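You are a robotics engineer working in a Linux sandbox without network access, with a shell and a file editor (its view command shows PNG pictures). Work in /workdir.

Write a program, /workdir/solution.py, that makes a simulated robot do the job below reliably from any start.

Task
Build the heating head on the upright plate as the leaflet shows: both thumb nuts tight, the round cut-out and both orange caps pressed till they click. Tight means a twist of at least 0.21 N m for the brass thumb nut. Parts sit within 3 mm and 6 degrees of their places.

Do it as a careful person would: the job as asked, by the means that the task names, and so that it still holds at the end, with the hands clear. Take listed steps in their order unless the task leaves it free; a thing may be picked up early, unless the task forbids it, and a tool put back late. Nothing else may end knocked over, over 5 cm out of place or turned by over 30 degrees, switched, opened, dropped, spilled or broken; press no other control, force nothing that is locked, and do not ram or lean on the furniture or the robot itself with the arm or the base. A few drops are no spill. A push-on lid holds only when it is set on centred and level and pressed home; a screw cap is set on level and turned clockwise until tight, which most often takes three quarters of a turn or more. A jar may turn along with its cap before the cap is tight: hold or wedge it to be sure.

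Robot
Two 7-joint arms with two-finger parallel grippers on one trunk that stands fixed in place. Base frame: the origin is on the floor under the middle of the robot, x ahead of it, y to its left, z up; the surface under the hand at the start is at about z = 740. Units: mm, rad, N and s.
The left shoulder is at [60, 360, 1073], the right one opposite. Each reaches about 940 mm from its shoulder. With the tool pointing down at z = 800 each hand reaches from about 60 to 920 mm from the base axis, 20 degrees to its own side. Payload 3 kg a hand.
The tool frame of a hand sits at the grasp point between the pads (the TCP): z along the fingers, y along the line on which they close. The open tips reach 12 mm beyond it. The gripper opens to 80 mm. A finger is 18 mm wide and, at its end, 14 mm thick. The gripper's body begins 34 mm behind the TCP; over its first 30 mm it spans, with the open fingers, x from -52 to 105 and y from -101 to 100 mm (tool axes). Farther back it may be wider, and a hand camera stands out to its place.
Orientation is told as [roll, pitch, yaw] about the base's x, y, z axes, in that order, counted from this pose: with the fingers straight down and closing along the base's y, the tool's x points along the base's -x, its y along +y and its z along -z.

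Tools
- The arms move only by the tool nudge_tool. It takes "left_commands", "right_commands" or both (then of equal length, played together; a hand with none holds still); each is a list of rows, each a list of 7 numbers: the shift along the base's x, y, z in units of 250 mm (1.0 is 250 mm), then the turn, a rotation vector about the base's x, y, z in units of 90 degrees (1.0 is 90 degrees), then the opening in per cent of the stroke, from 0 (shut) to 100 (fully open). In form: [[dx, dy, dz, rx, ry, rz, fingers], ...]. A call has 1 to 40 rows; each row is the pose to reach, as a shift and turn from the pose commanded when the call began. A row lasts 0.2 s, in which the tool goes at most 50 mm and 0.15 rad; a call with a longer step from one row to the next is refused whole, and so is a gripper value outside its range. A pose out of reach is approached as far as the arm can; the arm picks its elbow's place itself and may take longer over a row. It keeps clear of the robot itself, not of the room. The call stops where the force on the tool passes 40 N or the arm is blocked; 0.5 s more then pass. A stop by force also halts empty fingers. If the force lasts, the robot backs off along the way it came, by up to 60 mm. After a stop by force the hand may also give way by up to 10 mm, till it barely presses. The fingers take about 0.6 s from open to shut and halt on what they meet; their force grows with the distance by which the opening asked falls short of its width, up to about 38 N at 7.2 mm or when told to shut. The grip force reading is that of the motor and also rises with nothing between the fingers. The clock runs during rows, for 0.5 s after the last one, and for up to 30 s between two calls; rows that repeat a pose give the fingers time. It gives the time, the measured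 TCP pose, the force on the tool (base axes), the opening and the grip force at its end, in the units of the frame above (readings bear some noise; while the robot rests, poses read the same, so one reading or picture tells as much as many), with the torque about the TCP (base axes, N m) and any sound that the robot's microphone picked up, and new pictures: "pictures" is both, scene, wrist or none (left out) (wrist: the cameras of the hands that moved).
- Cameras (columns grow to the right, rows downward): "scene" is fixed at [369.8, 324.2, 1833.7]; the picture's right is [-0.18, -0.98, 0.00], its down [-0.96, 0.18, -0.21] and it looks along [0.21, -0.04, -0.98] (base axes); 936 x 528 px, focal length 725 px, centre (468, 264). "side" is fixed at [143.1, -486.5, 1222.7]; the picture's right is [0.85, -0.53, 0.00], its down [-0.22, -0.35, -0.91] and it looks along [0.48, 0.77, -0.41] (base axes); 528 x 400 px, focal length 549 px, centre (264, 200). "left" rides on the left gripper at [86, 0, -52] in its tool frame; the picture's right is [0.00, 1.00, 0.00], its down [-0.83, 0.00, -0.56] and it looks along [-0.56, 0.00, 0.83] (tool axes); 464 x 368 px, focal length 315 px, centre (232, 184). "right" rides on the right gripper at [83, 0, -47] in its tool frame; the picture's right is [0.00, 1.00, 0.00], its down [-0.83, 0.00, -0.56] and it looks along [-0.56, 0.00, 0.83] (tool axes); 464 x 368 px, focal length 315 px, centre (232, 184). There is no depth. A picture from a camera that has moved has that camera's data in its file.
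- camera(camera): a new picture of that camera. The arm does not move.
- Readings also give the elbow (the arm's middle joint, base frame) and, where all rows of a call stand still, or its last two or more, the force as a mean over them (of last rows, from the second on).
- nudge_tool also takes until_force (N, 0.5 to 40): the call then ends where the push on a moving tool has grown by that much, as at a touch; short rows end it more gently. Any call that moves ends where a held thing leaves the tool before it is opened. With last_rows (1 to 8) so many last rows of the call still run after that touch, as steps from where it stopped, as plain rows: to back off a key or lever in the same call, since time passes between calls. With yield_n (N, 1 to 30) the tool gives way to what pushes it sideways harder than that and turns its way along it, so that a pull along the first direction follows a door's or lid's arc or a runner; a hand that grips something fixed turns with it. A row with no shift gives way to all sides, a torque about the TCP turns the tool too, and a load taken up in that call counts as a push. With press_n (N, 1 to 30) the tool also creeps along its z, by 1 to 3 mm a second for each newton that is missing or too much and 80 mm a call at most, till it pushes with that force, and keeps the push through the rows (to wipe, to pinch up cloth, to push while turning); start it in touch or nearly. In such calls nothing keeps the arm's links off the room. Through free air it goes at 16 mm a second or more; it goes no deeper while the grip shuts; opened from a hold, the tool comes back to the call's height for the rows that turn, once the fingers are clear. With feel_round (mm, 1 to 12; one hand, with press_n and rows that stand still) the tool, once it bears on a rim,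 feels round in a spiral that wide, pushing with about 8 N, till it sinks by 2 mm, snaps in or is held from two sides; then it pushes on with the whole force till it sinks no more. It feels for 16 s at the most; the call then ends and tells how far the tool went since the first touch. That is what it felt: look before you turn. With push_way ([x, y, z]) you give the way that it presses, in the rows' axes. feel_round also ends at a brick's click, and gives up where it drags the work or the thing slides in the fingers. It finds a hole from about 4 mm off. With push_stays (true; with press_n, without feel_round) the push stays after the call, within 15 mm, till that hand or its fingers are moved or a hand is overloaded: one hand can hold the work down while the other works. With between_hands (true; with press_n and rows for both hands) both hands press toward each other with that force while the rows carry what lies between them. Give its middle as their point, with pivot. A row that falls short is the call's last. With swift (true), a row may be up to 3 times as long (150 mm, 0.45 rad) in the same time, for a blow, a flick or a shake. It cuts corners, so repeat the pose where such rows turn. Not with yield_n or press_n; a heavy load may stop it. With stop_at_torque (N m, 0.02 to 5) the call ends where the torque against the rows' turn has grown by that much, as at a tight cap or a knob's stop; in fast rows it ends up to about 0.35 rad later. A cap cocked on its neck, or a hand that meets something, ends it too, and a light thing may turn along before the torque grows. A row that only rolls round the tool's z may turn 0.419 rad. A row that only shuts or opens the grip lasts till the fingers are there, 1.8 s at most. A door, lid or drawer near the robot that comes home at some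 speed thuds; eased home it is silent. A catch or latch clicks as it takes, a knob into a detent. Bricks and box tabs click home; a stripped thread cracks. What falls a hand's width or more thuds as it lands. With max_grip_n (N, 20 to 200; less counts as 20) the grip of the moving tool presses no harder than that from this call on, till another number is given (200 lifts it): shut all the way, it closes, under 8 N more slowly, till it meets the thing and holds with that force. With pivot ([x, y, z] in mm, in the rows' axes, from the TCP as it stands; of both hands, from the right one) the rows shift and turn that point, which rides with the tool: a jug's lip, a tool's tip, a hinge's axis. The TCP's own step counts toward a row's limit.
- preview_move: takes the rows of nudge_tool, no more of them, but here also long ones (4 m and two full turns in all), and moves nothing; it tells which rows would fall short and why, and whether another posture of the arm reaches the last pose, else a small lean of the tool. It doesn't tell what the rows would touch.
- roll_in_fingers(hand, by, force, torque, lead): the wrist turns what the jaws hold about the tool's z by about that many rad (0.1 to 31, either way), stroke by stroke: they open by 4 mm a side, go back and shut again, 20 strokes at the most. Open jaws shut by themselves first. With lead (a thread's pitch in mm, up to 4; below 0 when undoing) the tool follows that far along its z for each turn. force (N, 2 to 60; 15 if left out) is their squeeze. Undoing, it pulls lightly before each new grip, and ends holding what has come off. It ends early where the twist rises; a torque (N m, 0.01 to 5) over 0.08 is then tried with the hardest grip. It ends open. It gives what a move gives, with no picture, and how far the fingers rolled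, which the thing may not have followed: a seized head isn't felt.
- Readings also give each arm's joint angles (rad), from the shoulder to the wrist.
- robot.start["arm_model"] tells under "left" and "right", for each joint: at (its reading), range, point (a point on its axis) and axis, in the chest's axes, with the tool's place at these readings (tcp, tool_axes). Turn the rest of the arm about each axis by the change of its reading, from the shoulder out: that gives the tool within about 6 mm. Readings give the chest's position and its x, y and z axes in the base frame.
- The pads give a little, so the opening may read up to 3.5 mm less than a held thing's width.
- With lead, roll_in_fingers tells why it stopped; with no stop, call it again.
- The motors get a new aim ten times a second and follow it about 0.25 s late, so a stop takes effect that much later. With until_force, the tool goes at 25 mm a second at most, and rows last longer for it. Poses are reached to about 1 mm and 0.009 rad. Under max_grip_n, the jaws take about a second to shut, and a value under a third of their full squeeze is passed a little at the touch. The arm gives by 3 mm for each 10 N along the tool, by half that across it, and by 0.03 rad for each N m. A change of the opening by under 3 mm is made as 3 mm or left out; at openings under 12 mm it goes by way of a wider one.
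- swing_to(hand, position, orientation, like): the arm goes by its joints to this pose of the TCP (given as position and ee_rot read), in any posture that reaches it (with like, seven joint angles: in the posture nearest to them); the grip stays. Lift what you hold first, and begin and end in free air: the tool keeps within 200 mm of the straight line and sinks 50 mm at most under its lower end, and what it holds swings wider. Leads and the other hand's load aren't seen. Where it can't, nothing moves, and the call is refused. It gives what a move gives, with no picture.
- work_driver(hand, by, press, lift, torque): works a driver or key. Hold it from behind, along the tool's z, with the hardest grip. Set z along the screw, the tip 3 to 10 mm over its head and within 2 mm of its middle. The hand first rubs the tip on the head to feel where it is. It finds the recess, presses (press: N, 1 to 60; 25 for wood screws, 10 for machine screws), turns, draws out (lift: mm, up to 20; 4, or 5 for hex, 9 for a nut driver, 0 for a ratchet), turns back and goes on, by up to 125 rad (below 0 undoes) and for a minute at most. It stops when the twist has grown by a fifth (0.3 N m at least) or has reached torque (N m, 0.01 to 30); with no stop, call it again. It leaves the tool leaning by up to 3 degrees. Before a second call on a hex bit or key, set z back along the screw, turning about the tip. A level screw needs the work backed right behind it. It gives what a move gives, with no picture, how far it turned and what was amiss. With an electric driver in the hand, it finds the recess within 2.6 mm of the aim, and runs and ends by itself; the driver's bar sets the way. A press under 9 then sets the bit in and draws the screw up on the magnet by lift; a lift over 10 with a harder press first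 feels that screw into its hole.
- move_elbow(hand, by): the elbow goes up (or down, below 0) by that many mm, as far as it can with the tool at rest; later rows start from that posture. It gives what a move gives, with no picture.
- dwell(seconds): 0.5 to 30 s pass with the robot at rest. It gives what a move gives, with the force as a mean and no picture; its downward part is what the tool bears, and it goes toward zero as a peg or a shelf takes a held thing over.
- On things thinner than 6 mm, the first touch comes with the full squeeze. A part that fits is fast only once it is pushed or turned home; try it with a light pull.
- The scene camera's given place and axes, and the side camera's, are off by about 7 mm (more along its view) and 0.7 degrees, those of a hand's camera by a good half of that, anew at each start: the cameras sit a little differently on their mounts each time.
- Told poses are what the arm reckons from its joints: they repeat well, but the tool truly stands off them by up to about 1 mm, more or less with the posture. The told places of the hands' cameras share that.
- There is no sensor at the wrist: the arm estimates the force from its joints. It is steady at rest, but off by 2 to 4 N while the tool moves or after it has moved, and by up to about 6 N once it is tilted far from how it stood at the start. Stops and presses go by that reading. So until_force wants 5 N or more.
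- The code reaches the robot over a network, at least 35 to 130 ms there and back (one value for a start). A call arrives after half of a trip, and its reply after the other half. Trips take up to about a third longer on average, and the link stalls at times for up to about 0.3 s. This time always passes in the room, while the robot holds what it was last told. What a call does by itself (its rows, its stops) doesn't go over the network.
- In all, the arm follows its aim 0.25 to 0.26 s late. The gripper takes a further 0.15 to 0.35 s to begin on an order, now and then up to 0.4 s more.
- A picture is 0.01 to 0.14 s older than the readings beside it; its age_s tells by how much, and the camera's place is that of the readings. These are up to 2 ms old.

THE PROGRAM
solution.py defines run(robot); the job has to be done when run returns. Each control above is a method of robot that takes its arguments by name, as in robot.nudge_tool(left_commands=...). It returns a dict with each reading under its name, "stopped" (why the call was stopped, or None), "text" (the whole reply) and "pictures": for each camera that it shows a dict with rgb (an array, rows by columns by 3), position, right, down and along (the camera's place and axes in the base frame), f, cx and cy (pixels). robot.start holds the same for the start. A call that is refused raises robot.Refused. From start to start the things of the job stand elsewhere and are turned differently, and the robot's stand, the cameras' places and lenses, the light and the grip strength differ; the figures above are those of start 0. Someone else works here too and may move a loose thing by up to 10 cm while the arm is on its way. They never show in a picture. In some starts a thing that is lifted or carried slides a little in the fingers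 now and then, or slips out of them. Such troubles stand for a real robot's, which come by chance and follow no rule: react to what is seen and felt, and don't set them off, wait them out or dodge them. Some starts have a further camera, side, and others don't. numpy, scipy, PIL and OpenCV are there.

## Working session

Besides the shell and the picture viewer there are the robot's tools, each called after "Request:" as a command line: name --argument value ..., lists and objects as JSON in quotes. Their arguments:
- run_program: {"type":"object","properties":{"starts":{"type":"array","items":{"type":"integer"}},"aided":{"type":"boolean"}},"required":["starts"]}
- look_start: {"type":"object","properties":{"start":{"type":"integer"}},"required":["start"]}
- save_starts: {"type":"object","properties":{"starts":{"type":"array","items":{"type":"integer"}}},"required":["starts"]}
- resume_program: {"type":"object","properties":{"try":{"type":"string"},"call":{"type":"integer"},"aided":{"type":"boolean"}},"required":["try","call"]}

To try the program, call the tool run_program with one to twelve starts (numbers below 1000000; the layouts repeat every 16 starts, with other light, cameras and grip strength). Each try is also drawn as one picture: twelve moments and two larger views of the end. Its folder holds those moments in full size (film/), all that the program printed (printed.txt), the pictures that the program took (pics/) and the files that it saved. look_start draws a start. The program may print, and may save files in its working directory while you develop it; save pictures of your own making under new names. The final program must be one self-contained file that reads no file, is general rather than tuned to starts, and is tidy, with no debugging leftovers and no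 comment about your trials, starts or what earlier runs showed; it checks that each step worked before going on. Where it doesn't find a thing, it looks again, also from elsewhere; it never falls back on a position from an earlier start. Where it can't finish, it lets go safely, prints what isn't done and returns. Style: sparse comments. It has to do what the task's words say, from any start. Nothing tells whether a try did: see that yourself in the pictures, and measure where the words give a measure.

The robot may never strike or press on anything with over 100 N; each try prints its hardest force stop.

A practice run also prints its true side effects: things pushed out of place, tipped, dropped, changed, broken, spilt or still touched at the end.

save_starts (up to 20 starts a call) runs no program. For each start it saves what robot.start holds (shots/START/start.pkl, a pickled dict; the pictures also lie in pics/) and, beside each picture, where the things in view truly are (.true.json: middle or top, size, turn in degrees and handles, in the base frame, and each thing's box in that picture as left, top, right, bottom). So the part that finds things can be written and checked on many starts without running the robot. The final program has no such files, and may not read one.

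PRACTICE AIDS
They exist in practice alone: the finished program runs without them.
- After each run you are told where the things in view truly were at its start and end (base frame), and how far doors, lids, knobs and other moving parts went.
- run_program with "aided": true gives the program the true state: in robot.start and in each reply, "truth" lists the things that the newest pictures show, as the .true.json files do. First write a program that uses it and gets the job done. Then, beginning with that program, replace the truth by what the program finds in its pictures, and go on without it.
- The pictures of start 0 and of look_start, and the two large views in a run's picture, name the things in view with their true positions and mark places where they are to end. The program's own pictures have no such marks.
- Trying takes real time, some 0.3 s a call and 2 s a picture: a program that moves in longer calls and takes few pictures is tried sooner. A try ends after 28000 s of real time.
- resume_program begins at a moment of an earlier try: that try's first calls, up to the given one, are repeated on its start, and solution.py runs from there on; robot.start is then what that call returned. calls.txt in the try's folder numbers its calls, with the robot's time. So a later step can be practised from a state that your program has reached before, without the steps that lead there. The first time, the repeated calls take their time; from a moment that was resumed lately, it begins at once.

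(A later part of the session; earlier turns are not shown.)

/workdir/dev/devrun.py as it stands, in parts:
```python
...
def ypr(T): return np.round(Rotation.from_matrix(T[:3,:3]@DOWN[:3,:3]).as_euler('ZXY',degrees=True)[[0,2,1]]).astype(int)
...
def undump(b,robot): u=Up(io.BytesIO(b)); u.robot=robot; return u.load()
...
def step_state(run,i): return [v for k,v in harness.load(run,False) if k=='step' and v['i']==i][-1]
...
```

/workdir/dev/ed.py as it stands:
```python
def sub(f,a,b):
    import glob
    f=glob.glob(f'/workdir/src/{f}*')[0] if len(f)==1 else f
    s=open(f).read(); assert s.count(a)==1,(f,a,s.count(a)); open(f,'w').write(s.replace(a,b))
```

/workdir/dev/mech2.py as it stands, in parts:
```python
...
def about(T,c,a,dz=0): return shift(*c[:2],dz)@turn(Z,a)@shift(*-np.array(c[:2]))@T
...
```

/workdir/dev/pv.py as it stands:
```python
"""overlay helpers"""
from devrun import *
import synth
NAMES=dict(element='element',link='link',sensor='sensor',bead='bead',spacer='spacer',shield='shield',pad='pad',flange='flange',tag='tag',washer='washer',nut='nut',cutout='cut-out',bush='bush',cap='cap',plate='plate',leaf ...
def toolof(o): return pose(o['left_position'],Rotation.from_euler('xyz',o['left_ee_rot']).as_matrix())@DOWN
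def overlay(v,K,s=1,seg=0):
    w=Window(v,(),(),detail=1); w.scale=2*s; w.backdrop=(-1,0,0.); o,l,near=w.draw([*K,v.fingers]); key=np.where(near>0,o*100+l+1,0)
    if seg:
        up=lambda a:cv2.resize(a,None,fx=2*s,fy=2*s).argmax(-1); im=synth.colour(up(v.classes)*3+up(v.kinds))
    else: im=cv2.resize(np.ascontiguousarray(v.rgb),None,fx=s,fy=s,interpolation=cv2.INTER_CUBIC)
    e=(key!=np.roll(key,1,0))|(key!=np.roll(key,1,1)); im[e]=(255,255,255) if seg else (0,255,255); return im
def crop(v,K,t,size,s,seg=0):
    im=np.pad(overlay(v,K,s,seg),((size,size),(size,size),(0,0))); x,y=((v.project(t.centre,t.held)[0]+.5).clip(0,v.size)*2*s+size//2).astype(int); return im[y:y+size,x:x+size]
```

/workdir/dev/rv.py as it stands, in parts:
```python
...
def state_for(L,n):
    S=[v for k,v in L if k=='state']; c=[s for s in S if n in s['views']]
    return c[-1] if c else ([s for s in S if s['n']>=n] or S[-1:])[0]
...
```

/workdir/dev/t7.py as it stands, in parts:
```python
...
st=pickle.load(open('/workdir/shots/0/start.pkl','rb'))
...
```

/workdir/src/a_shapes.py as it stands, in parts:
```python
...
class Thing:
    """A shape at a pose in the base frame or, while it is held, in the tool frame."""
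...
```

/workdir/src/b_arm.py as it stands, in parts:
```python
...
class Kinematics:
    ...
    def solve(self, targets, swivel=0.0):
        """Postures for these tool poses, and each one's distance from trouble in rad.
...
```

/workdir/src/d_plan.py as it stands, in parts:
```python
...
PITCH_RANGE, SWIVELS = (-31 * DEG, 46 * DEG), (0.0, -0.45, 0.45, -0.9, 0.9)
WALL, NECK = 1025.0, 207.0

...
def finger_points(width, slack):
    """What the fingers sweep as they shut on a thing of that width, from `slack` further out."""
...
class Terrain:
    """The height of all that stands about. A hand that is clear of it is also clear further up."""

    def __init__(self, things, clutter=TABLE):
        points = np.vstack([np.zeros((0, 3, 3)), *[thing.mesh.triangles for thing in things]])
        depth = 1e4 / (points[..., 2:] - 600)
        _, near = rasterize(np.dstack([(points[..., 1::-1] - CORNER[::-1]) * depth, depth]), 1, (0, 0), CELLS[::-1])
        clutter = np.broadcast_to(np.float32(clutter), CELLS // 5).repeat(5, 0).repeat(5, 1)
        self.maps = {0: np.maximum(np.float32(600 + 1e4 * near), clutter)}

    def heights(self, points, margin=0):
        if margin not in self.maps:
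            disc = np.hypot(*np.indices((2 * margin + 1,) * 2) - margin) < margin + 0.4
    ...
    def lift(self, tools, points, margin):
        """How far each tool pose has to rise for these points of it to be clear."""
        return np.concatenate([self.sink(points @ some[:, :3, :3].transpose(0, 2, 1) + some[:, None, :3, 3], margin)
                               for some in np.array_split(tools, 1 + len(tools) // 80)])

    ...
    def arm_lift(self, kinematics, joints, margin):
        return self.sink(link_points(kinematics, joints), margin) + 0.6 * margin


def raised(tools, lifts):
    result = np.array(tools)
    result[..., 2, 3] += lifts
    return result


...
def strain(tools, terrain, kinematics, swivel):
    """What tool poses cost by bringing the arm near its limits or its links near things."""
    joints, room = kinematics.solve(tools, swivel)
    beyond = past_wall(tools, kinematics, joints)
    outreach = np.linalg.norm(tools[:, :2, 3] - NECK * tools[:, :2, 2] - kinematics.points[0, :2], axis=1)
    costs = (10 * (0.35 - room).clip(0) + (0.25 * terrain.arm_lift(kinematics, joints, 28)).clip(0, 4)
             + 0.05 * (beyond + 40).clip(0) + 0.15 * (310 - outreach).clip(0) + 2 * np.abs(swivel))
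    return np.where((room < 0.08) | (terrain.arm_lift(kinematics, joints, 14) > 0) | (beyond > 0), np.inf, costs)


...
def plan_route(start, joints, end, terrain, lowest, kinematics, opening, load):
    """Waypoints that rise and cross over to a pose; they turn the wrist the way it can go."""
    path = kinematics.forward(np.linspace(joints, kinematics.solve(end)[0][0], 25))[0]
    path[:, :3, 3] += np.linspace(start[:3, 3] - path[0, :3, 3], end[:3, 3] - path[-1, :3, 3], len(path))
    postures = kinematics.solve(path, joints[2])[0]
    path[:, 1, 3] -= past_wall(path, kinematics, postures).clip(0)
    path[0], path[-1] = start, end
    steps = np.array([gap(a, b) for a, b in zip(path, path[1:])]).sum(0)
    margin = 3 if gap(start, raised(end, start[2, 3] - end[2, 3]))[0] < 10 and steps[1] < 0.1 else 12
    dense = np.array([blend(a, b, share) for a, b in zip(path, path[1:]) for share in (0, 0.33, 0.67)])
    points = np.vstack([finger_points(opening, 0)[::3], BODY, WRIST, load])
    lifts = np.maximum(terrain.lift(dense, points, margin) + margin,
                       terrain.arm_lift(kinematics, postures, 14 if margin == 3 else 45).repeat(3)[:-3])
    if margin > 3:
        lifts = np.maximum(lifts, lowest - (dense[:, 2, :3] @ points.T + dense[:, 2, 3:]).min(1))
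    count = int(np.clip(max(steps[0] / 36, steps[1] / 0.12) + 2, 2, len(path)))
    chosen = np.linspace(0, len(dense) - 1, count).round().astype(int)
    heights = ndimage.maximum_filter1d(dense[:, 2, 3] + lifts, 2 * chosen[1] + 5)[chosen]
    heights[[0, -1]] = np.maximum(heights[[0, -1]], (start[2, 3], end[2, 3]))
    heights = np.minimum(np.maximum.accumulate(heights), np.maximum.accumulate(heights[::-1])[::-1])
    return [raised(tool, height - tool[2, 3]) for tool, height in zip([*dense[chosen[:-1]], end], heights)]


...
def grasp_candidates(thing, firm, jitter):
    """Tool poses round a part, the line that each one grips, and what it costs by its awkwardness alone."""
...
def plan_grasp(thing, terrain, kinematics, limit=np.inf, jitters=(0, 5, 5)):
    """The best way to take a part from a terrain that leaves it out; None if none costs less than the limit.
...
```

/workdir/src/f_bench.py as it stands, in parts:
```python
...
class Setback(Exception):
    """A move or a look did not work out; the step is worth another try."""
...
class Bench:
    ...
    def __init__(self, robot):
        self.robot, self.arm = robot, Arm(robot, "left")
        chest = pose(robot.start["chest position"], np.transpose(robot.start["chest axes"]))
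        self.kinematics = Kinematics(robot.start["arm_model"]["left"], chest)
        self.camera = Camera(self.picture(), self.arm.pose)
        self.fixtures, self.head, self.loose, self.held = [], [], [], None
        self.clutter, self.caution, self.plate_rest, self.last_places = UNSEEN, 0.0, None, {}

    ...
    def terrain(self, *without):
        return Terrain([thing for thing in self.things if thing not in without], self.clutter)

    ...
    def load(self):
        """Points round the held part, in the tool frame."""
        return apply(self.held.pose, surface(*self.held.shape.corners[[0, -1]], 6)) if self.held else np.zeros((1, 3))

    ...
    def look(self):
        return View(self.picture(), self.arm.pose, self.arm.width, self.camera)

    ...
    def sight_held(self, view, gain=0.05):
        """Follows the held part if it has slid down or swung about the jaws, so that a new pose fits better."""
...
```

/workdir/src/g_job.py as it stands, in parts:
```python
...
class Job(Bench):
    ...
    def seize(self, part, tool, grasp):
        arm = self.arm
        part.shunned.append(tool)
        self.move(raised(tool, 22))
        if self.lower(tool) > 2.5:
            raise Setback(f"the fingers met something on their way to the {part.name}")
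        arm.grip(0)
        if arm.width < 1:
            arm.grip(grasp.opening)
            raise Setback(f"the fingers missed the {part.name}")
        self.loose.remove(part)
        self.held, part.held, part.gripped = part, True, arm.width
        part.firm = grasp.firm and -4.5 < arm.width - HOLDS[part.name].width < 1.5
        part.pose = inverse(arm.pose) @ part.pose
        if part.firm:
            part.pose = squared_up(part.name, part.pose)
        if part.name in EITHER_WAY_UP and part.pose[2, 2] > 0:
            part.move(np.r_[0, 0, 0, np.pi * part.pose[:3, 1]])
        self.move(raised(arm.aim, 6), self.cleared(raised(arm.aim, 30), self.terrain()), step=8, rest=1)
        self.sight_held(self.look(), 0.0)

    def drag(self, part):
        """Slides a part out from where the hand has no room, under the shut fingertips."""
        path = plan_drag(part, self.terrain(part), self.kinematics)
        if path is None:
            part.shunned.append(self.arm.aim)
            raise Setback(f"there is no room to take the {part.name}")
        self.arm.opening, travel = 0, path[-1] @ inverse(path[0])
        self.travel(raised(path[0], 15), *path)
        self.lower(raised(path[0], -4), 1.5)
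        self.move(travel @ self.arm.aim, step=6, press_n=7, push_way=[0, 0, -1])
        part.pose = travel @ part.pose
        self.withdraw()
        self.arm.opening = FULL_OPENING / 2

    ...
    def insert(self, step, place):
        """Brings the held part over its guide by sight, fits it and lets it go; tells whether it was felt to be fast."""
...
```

View /workdir/v/a.png

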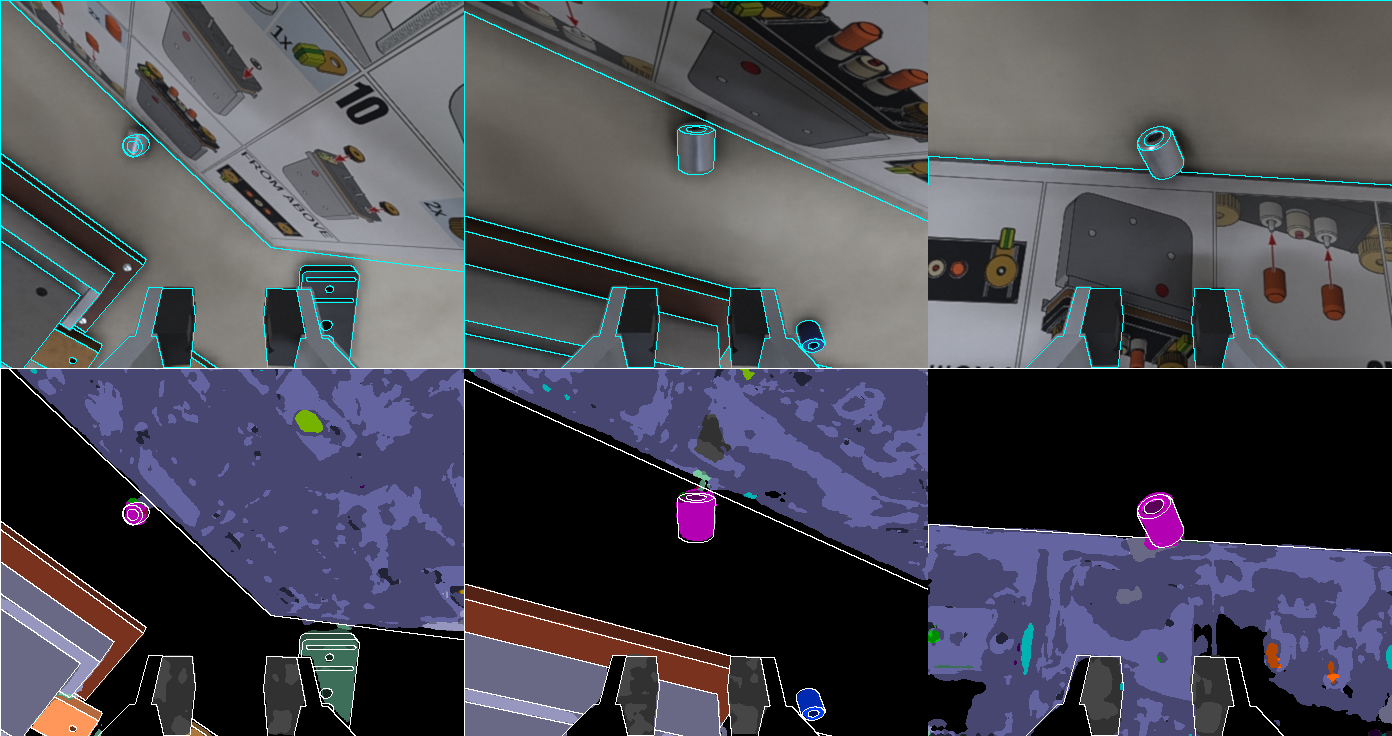

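```bash
cd /workdir/dev; cat mc.py; cat > /tmp/t.py <<'E'
import sys; sys.path.insert(0,'/workdir/dev')
from devrun import *
import rv
L=harness.load('036_start160',False); st=step_state('036_start160',3); job=undump(st['job'],None)
S=rv.state_for(L,236); p=[Thing(n,P) for n,P,h,sc,_ in S['things'] if n=='spacer' and P[0,3]>760][0]
job.loose=[t for t in job.loose if t.name!='spacer']; T=job.terrain(); k=job.kinematics
for firm in (True,False):
    tools,lines,costs=grasp_candidates(p,firm,5); w=16 if firm else 24
    lf=T.lift(tools,finger_points(w,2),1)+1; lb=T.lift(tools,np.vstack([BODY,WRIST]),4)+2; l=np.maximum(lf,lb).clip(0); ok=np.flatnonzero(l<12); print(firm,len(tools),len(ok),l.min())
    if len(ok):
        poses=raised(tools[ok],l[ok]); A=[]
        for sw in SWIVELS:
            j,room=k.solve(poses,sw); A.append(np.where(room>.08,T.arm_lift(k,j,14),999))
        A=np.min(A,0)
        for i in np.argsort(A)[:5]: print(ypr(poses[i]),l[ok][i].round(1),A[i].round(1))
E
python3 /tmp/t.py
```

```text
"""random placements: mc.py SEED COUNT [names] -> data/mc_SEED.pk"""
from t7 import *
r=np.random.default_rng(int(sys.argv[1])); names=sys.argv[3].split(',') if len(sys.argv)>3 else 'link sensor bead bead spacer spacer nut nut cap cap cutout shield pad flange'.split()
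def case(seed,n,alley=True):
    r=np.random.default_rng(seed)
    s=r.integers(16,32); K=[t for t in scene(s) if t.name in FIXTURES]; S=[t for t in K if t.name=='stand'][0]; P=S.pose@shift(z=PLATE_HEIGHT); L=[t for t in K if t.name=='leaflet'][0]
    for m,y,z in ORDER:
        if m==n: break
        K.append(Thing(m,P@shift(0,y,z)))
    te=Terrain(K)
    for _ in range(1000):
        xy=S.pose[:2,3]+(r.uniform(40,220),r.uniform(-260,260)) if alley else S.pose[:2,3]+(r.uniform(-200,150),r.uniform(-400,400))
        t=Thing(n,shift(*xy)@turn(Z,r.uniform(0,7))@turn(Y,90*DEG*(n in('cap','cutout')))); t.pose=raised(t.pose,TABLE-t.mesh.triangles[...,2].min())
        pts=apply(t.pose,surface(*t.shape.corners[[0,-1]],4))
        if te.heights(pts,4).max()<TABLE+1 and apply(inverse(L.pose),t.centre)[0]<0: return s,K,te,t,S,L
if __name__=='__main__':
  out=[]
  for i in range(int(sys.argv[2])):
    n=names[i%len(names)]; seed=int(sys.argv[1])*1000+i; s,K,te,t,S,L=case(seed,n,len(sys.argv)<5); t0=time.process_time(); g=plan_grasp(t,te,KN); dr=None
    if not g: dr=plan_drag(t,te,KN)
    a=apply(inverse(S.pose),t.centre); b=apply(inverse(L.pose),t.centre); out.append((n,g and g.cost,g and g.firm,dr is not None))
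    if not g or g.cost>18: print(seed,n,f'stand({a[0]:.0f},{a[1]:.0f}) leaf({b[0]:.0f},{b[1]:.0f})',f'{g.cost:.1f} {g.firm} {ypr(g.tool)}' if g else 'drag' if dr is not None else 'NOTHING',f'{time.process_time()-t0:.0f}s',flush=True)
  print(len(out),'firm',sum(bool(o[2]) for o in out),'loose',sum(o[2] is False for o in out),'drag',sum(o[3] for o in out),'none',sum(o[1] is None and not o[3] for o in out),f'{time.process_time():.0f}s')
True 1350 21 3.399692560632161
[-156   26    1] 12.0 -0.7
[-165   27   -4] 10.3 1.2
[-165   24   -1] 6.8 4.7
[-163   29  -10] 10.8 9.6
[-158   25    6] 9.8 15.9
False 8100 56 0.0
[-161   25   -2] 6.3 2.2
[152  20 -26] 11.3 13.9
[-171   29  -17] 8.9 14.2
[143  16 -20] 8.3 15.2
[-154   16   20] 10.9 16.4
```

```bash
cd /workdir/dev; python3 - <<'E'
from ed import sub
sub('d','''    """The height of all that stands about. A hand that is clear of it is also clear further up."""

    def __init__(self, things, clutter=TABLE):
''','''    """The height of all that stands about, and how far the arm's links keep off it.

    A hand that is clear of it is also clear further up.
    """

    def __init__(self, things, clutter=TABLE, leeway=LEEWAY):
''')
sub('d',"        self.maps = {0: np.maximum(np.float32(600 + 1e4 * near), clutter)}","        self.maps, self.leeway = {0: np.maximum(np.float32(600 + 1e4 * near), clutter)}, leeway")
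sub('d',"WALL, NECK = 1025.0, 207.0","WALL, NECK, LEEWAY = 1025.0, 207.0, 14")
sub('d',"""    return np.where((room < 0.08) | (terrain.arm_lift(kinematics, joints, 14) > 0) | (beyond > 0), np.inf, costs)""",
"""    touches = terrain.arm_lift(kinematics, joints, terrain.leeway) > 0
    return np.where((room < 0.08) | touches | (beyond > 0), np.inf, costs)""")
sub('d',"postures, 14 if margin == 3 else 45)","postures, terrain.leeway if margin == 3 else 45)")
sub('f',"self.clutter, self.caution, self.plate_rest, self.last_places = UNSEEN, 0.0, None, {}","self.clutter, self.caution, self.leeway, self.plate_rest, self.last_places = UNSEEN, 0.0, LEEWAY, None, {}")
sub('f',"if thing not in without], self.clutter)","if thing not in without], self.clutter, self.leeway)")
sub('g',"""            part.shunned.append(self.arm.aim)
            raise Setback(f"there is no room""","""            part.shunned.append(self.arm.aim)
            self.leeway = max(self.leeway - 4, 6)
            raise Setback(f"there is no room""")
sub('g',"""        self.sight_held(self.look(), 0.0)
""","""        self.leeway = LEEWAY
        self.sight_held(self.look(), 0.0)
""")
E
cat >> /tmp/t.py <<'E'
for job.leeway in (14,10,6):
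    g=plan_grasp(p,job.terrain(),k); print(job.leeway,g and (ypr(g.tool),g.cost,g.firm))
E
sed -i 's/job=undump(st\[.job.\],None)/job=undump(st["job"],None); job.leeway=14/' /tmp/t.py; python3 /tmp/t.py | tail -3; cat n7.log
```

```text
14 None
10 None
6 (array([-169,   30,   -7]), np.float64(26.662869029566203), True)
```

```bash
cd /workdir; tail -5 dev/n7.log; ps aux | grep -E "python" | head; wc -l src/*; cat dev/mk
```

```text
agent    11794  0.0  0.0   4320  2576 ?        S    06:04   0:00 grep -E python
      0 src/__pycache__
    336 src/a_shapes.py
    148 src/b_arm.py
    274 src/c_sight.py
    405 src/d_plan.py
    196 src/e_scene.py
    278 src/f_bench.py
    320 src/g_job.py
   1957 total
#!/bin/bash
# mk [args for go] : dev solution.py
printf "import sys; sys.path.insert(0,'/workdir/dev')\nimport devrun\ndef run(robot): devrun.go(robot,%s)\n" "$1" > /workdir/solution.py
```

```bash
cd /workdir; cat src/g_job.py
```

```text
# ---------------------------------------------------------------- the job

@dataclass
class Step:
    """Where a part goes, in the plate's frame. It meets its guide at the height `entry`,
    and may be let go at most `fall` above its seat; below 0, the fingers need that much room to press it in."""
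    name: str
    seat: tuple
    entry: float
    guide: str
    fall: float


def pair(name, y, z, *rest):
    return [Step(name, (0, side * y, z), *rest) for side in (1, -1)]


STEPS = [
    Step("element", (0, 0, -61), 0, "plate", 10),
    Step("link", (0, WELL, -22), 0, "plate", 16), Step("sensor", (0, -WELL, -30), 0, "plate", 20),
    *pair("bead", PIN, 3, 59, "element", 35), *pair("spacer", STUD, 0, 48, "plate", 25),
    Step("shield", (0, 0, 8), 49, "plate", 12), Step("pad", (0, 0, 20), 59, "plate", 10),
    Step("flange", (0, 0, 30), 59, "plate", 10),
    Step("tag", (0, STUD, 40), 48, "plate", 4), Step("washer", (0, -STUD, 40), 48, "plate", 4),
    *pair("nut", STUD, 42, 48, "plate", 5), Step("cutout", (0, 0, 36), 40, "flange", -1.5),
    *pair("bush", PIN, 32, 59, "element", 16), *pair("cap", PIN, 52, 59, "element", -1),
]
RACK_STEPS = {name: Step(name, seat, 34, "rack", 12)
              for name, seat in (("element", (30, 0, 4)), ("link", (-28, 22, 14)), ("sensor", (-28, 62, 6)))}
STROKE, THREAD_PITCH, TWISTS, HARDEST_PRESS = 1.6, 1.0, (0.3, 0.23), 28.0


class Job(Bench):
    """Takes the parts and puts them in their places."""
    spare_moves = 10

    def shut_in(self, part):
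        """Whether the finished head would make it much harder to take this part."""
        head = Thing("head", self.plate_rest, shape=prism(rectangle(34, 80), 0, 68, "plate"))
        later = plan_grasp(part, Terrain([*self.fixtures, head], self.clutter), self.kinematics)
        return not later or bool(plan_grasp(part, self.terrain(part), self.kinematics, later.cost - 4))

    def next_part(self, step):
        """The step's part and views of it; but first any part that has to be moved to an open place."""
        stuck = [part for part in self.loose if part.name == step.name and len(part.shunned) > 1]

        def must_move(part):
            return step.name == "shield" and self.shut_in(part) or any(
                0 < norm(own.centre - part.centre) < own.shape.radius + part.shape.radius + 30 for own in stuck)

        for guess in list(self.loose):
            if self.spare_moves and guess in self.loose and guess.score > SURE and must_move(guess):
                self.spare_moves -= 1
                found = self.inspect(guess, guess.name)
                if found and must_move(found[0]):
                    return found
        return self.locate(step.name)

    def pick(self, part, views):
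        arm, name = self.arm, part.name
        for _ in range(3):
            grasp = plan_grasp(part, self.terrain(part), self.kinematics)
            if not grasp:
                return self.drag(part)
            arm.opening, planned = grasp.opening, part.pose
            part.shunned.append(grasp.tool)
            self.travel(self.cleared(raised(grasp.tool, 30), self.terrain()), grasp.tool)
            part.shunned.pop()
            views.append(self.look())
            if not self.still_there(part, views[-1:]):
                self.review(views[-1:], part)
                raise Setback(f"the {name} is no longer where it was")
            views = views[-1:] if norm(part.centre - Thing(name, planned).centre) > 1 else views
            fit([part], windows_on([part], views, self.things), RESTING, (2, 1.5, 1.2))
            moved = part.centre - Thing(name, planned).centre
            if norm(moved) < 2.5:
                return self.seize(part, pose(moved) @ grasp.tool, grasp)
        raise Setback(f"the {name} could not be measured")

    def seize(self, part, tool, grasp):
        arm = self.arm
        part.shunned.append(tool)
        self.move(raised(tool, 22))
        if self.lower(tool) > 2.5:
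            raise Setback(f"the fingers met something on their way to the {part.name}")
        arm.grip(0)
        if arm.width < 1:
            arm.grip(grasp.opening)
            raise Setback(f"the fingers missed the {part.name}")
        self.loose.remove(part)
        self.held, part.held, part.gripped = part, True, arm.width
        part.firm = grasp.firm and -4.5 < arm.width - HOLDS[part.name].width < 1.5
        part.pose = inverse(arm.pose) @ part.pose
        if part.firm:
            part.pose = squared_up(part.name, part.pose)
        if part.name in EITHER_WAY_UP and part.pose[2, 2] > 0:
            part.move(np.r_[0, 0, 0, np.pi * part.pose[:3, 1]])
        self.move(raised(arm.aim, 6), self.cleared(raised(arm.aim, 30), self.terrain()), step=8, rest=1)
        self.leeway = LEEWAY
        self.sight_held(self.look(), 0.0)

    def drag(self, part):
        """Slides a part out from where the hand has no room, under the shut fingertips."""
        path = plan_drag(part, self.terrain(part), self.kinematics)
        if path is None:
            part.shunned.append(self.arm.aim)
            self.leeway = max(self.leeway - 4, 6)
            raise Setback(f"there is no room to take the {part.name}")
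        self.arm.opening, travel = 0, path[-1] @ inverse(path[0])
        self.travel(raised(path[0], 15), *path)
        self.lower(raised(path[0], -4), 1.5)
        self.move(travel @ self.arm.aim, step=6, press_n=7, push_way=[0, 0, -1])
        part.pose = travel @ part.pose
        self.withdraw()
        self.arm.opening = FULL_OPENING / 2

    def let_go(self, opening):
        part, self.held = self.held, None
        part.pose, part.held = self.arm.pose @ part.pose, False
        self.arm.grip(min(opening, FULL_OPENING))
        self.withdraw()

    def set_down(self, use_rack):
        """Puts the held part where it can be taken afresh; a slender one goes into the rack if it can."""
        part, step = self.held, RACK_STEPS.get(self.held.name)
        place = self.choose_place(step) if use_rack and step and self.named("rack") else None
        if place is not None:
            self.insert(step, place)
        else:
            release = plan_set_down(part, self.arm.aim, self.terrain(), self.kinematics)
            if not release:
                raise Hopeless(f"there is no room to put the {part.name} down")
            self.travel(raised(release.tool, 15), release.tool)
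            self.lower(raised(release.tool, -0.7), 2)
            self.let_go(release.opening)
        part.score, part.shunned = 1.0, []
        self.loose.append(part)

    def guide_frame(self, step):
        """The frame of the step's seat, as its guide tells it."""
        guide = self.named(step.guide)[0]
        return guide.pose @ inverse(guide.place)

    def choose_place(self, step):
        """The seat, turned so that the hand has most room; None if the part must be taken afresh."""
        part, frame = self.held, self.guide_frame(step)
        lean = angle_between(part.pose[:3, 2], -Z)
        if not part.firm or lean > (65 * DEG if part.name in RACK_STEPS else HOLDS[part.name].lean + 8 * DEG):
            return None
        spins = [0] if part.name == "tag" else [0, 180] if part.name in LARGE else range(0, 360, 6)
        places = np.array([pose(step.seat) @ turn(Z, angle * DEG) for angle in spins])
        joints = self.kinematics.solve(frame @ places @ inverse(part.pose))[0]
        if part.name == "nut":
            costs = 10 * np.abs(joints[:, 6] - self.kinematics.high[6] + 0.42)
        else:
            costs = 0.1 * np.abs(joints[:, 6] - self.arm.joints[6])
        release = plan_release(part, frame @ places, self.terrain(), self.kinematics, step.fall, costs)
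        if not release:
            return None
        return min(places, key=lambda place: gap(frame @ place, release.tool @ part.pose)[1])

    def insert(self, step, place):
        """Brings the held part over its guide by sight, fits it and lets it go; tells whether it was felt to be fast."""
        part, guide, views = self.held, self.named(step.guide)[0], []

        def tool_at(height):
            return self.guide_frame(step) @ shift(z=height - step.seat[2]) @ place @ inverse(part.pose)

        hover = tool_at(step.entry + 25)
        aside = unit(hover[:3, 1] * (1, 1, 0)) * (part.gripped / 2 + 32) * (-1 if hover[0, 1] > 0 else 1)
        self.travel(self.cleared(pose(aside) @ hover, self.terrain()))
        for attempt in range(4):
            views = views[:1] + [self.look()]
            self.sight_held(views[-1])
            self.sight_head(views, guide)
            distance, angle = gap(self.arm.aim, tool_at(step.entry + 8))
            if attempt and distance < 3 and angle < 4 * DEG:
                break
            self.travel(tool_at(step.entry + 8))
        release = plan_release(part, [self.guide_frame(step) @ place], self.terrain(), self.kinematics, step.fall + 1)
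        if not release or part.score < 0.25:
            part.firm = False
            raise Setback(f"the {part.name} has shifted in the fingers")
        self.move(tool_at(step.entry + 6))
        fit_in = {"nut": self.screw, "cutout": self.click, "cap": self.click}.get(part.name, self.slide_in)
        fast = fit_in(tool_at(step.entry - 1) if part.name == "nut" else release.tool)
        self.let_go(release.opening)
        part.place, part.pose = place, self.guide_frame(step) @ place
        return fast

    def feel_for_hole(self, force, radius):
        self.move(self.arm.aim, rest=3, press_n=force, feel_round=radius, push_way=[0, 0, -1])

    def slide_in(self, tool):
        if self.lower(tool) > 2.5:
            self.feel_for_hole(6, 4)
            if self.lower(raised(self.arm.aim, tool[2, 3] - self.arm.aim[2, 3])) > 3:
                raise Setback(f"the {self.held.name} did not go in")
        return False

    def click(self, tool):
        """Presses the held part down a millimetre at a time, till it is heard to snap in."""
        arm = self.arm
        arm.sounds, idle = "", arm.force[2]
        self.lower(tool, 1.5)
        while "snap" not in arm.sounds and arm.force[2] - idle < HARDEST_PRESS and arm.position[2] > tool[2, 3] - 3:
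            self.move(raised(arm.aim, -1))
        if "snap" not in arm.sounds:
            self.move(raised(arm.pose, 1))
            self.feel_for_hole(22, 3)
        if "snap" not in arm.sounds:
            raise Setback(f"the {self.held.name} did not click")
        self.move(raised(arm.aim, -1))
        self.move(arm.pose)
        return True

    def screw(self, tool):
        """Starts the held nut on its stud and rolls it till it is tight; the open fingers never pass the pins."""
        arm, nut, plate = self.arm, self.held, self.head[0].pose
        if not 0.3 < self.lower(raised(tool, -3), 1.5) < 6.5:
            raise Setback("the nut missed its stud")
        axis, yaw = (arm.aim @ nut.pose)[:3, 3] * (1, 1, 0), heading(arm.aim[:3, 1]) - np.pi / 2
        run_in = (yaw - heading(plate[:3, 0]) - np.pi / 2 - STROKE / 2 - 0.2) % np.pi + 0.2
        sweep = np.array([tool_pose(axis + Z * (plate[2, 3] + 50.5 + TIP), yaw - run_in - angle)
                          for angle in np.linspace(0, STROKE, 9)])
        start, stalls = raised(sweep[0], self.terrain().hand_lift(sweep, 28, 7, 1, 3).max().clip(0, 2.5)), 0
        self.move(*[pose(axis - 0.4 * angle * Z) @ turn(Z, -angle) @ pose(-axis) @ arm.aim
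                    for angle in np.arange(0, run_in + STROKE, 0.125)])
        for stroke in range(36):
            if arm.width < nut.gripped + 8:
                arm.grip(nut.gripped + 14)
                arm.move(raised(arm.aim, 5), rest=1)
                arm.aim = arm.pose
            if arm.move(raised(start, 2), start):
                arm.move(raised(arm.pose, 12), raised(start, 12), start, step=6)
            arm.grip(0)
            self.check_grip()
            stalls = stalls + 1 if arm.roll(STROKE, THREAD_PITCH, np.interp(stroke, (24, 32), TWISTS)) else 0
            if stalls == 2:
                return True
        return False

    def verify(self, part):
        """Makes sure by sight that a part that was let go sits in its seat."""
        views = []
        for attempt in range(3):
            views += self.look_at(part.centre, NEAR + 1.2 * part.shape.radius, 2, views) if attempt else [self.look()]
            self.head.append(part)
            self.sight_head(views, self.head[0])
            self.head.remove(part)
            seat, windows = part.pose, windows_on([part], views[-2:], self.things)
            fit([part], windows, (0.7, 0.7, 3, 0.03, 0.03, 0.05), (4, 3, 2, 1.5, 1.2))
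            part.score, area = agreement(part, windows)
            if part.score > 0.45 - 0.05 * attempt and area > 30 and gap(part.pose, seat)[0] < 3:
                return
        self.last_places[part.name] = part.centre
        self.review(views)
        raise Setback(f"the {part.name} is not in its seat")

    def do(self, step):
        """Tries a step till its part is seen, felt or heard to sit; one that will not go in is taken afresh."""
        failures, reason = 0, f"no way was found to hold the {step.name} for its place"
        for _ in range(30):
            try:
                part = self.held
                if not part:
                    failures = 0
                    self.pick(*self.next_part(step))
                    continue
                place = self.choose_place(step) if part.name == step.name and failures < 2 else None
                if place is None:
                    self.set_down(use_rack=failures < 4)
                    continue
                if not self.insert(step, place):
                    self.verify(part)
                part.score = 1.0
                return self.head.append(part)
            except Setback as setback:
                failures, reason = failures + 1, setback
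                with suppress(Setback):
                    self.withdraw()
        raise Hopeless(reason)

    def prepare(self):
        """Parks the other arm and surveys the table, from another height if a fixture does not show."""
        other = Arm(self.robot, "right")
        if other.move(PARKED) and not other.swing(PARKED, other.joints):
            raise Hopeless("the right arm could not be parked")
        self.arm.opening = FULL_OPENING / 2
        for distance, needed in ((380, FIXTURES), (310, FIXTURES), (430, ("stand",))):
            with suppress(Setback):
                return self.survey(distance, needed)
        raise Hopeless("the upright plate was not found")

    def retire(self):
        """Puts down whatever is still held and takes the hand away."""
        with suppress(Setback, Hopeless):
            if self.held:
                self.set_down(use_rack=False)
        with suppress(Setback):
            if self.held:
                self.lower(raised(self.arm.aim, TABLE - self.arm.aim[2, 3]))
                self.let_go(self.arm.width + 8)
        with suppress(Setback):
            self.travel(HOME)


def run(robot):
    job, remaining = Job(robot), list(STEPS)
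    try:
        job.prepare()
        while remaining:
            job.do(remaining[0])
            del remaining[0]
    except (Hopeless, robot.Refused) as reason:
        print(f"Stopped: {reason}. Not fitted: {', '.join(step.name for step in remaining)}.")
    with suppress(robot.Refused):
        job.retire()
```

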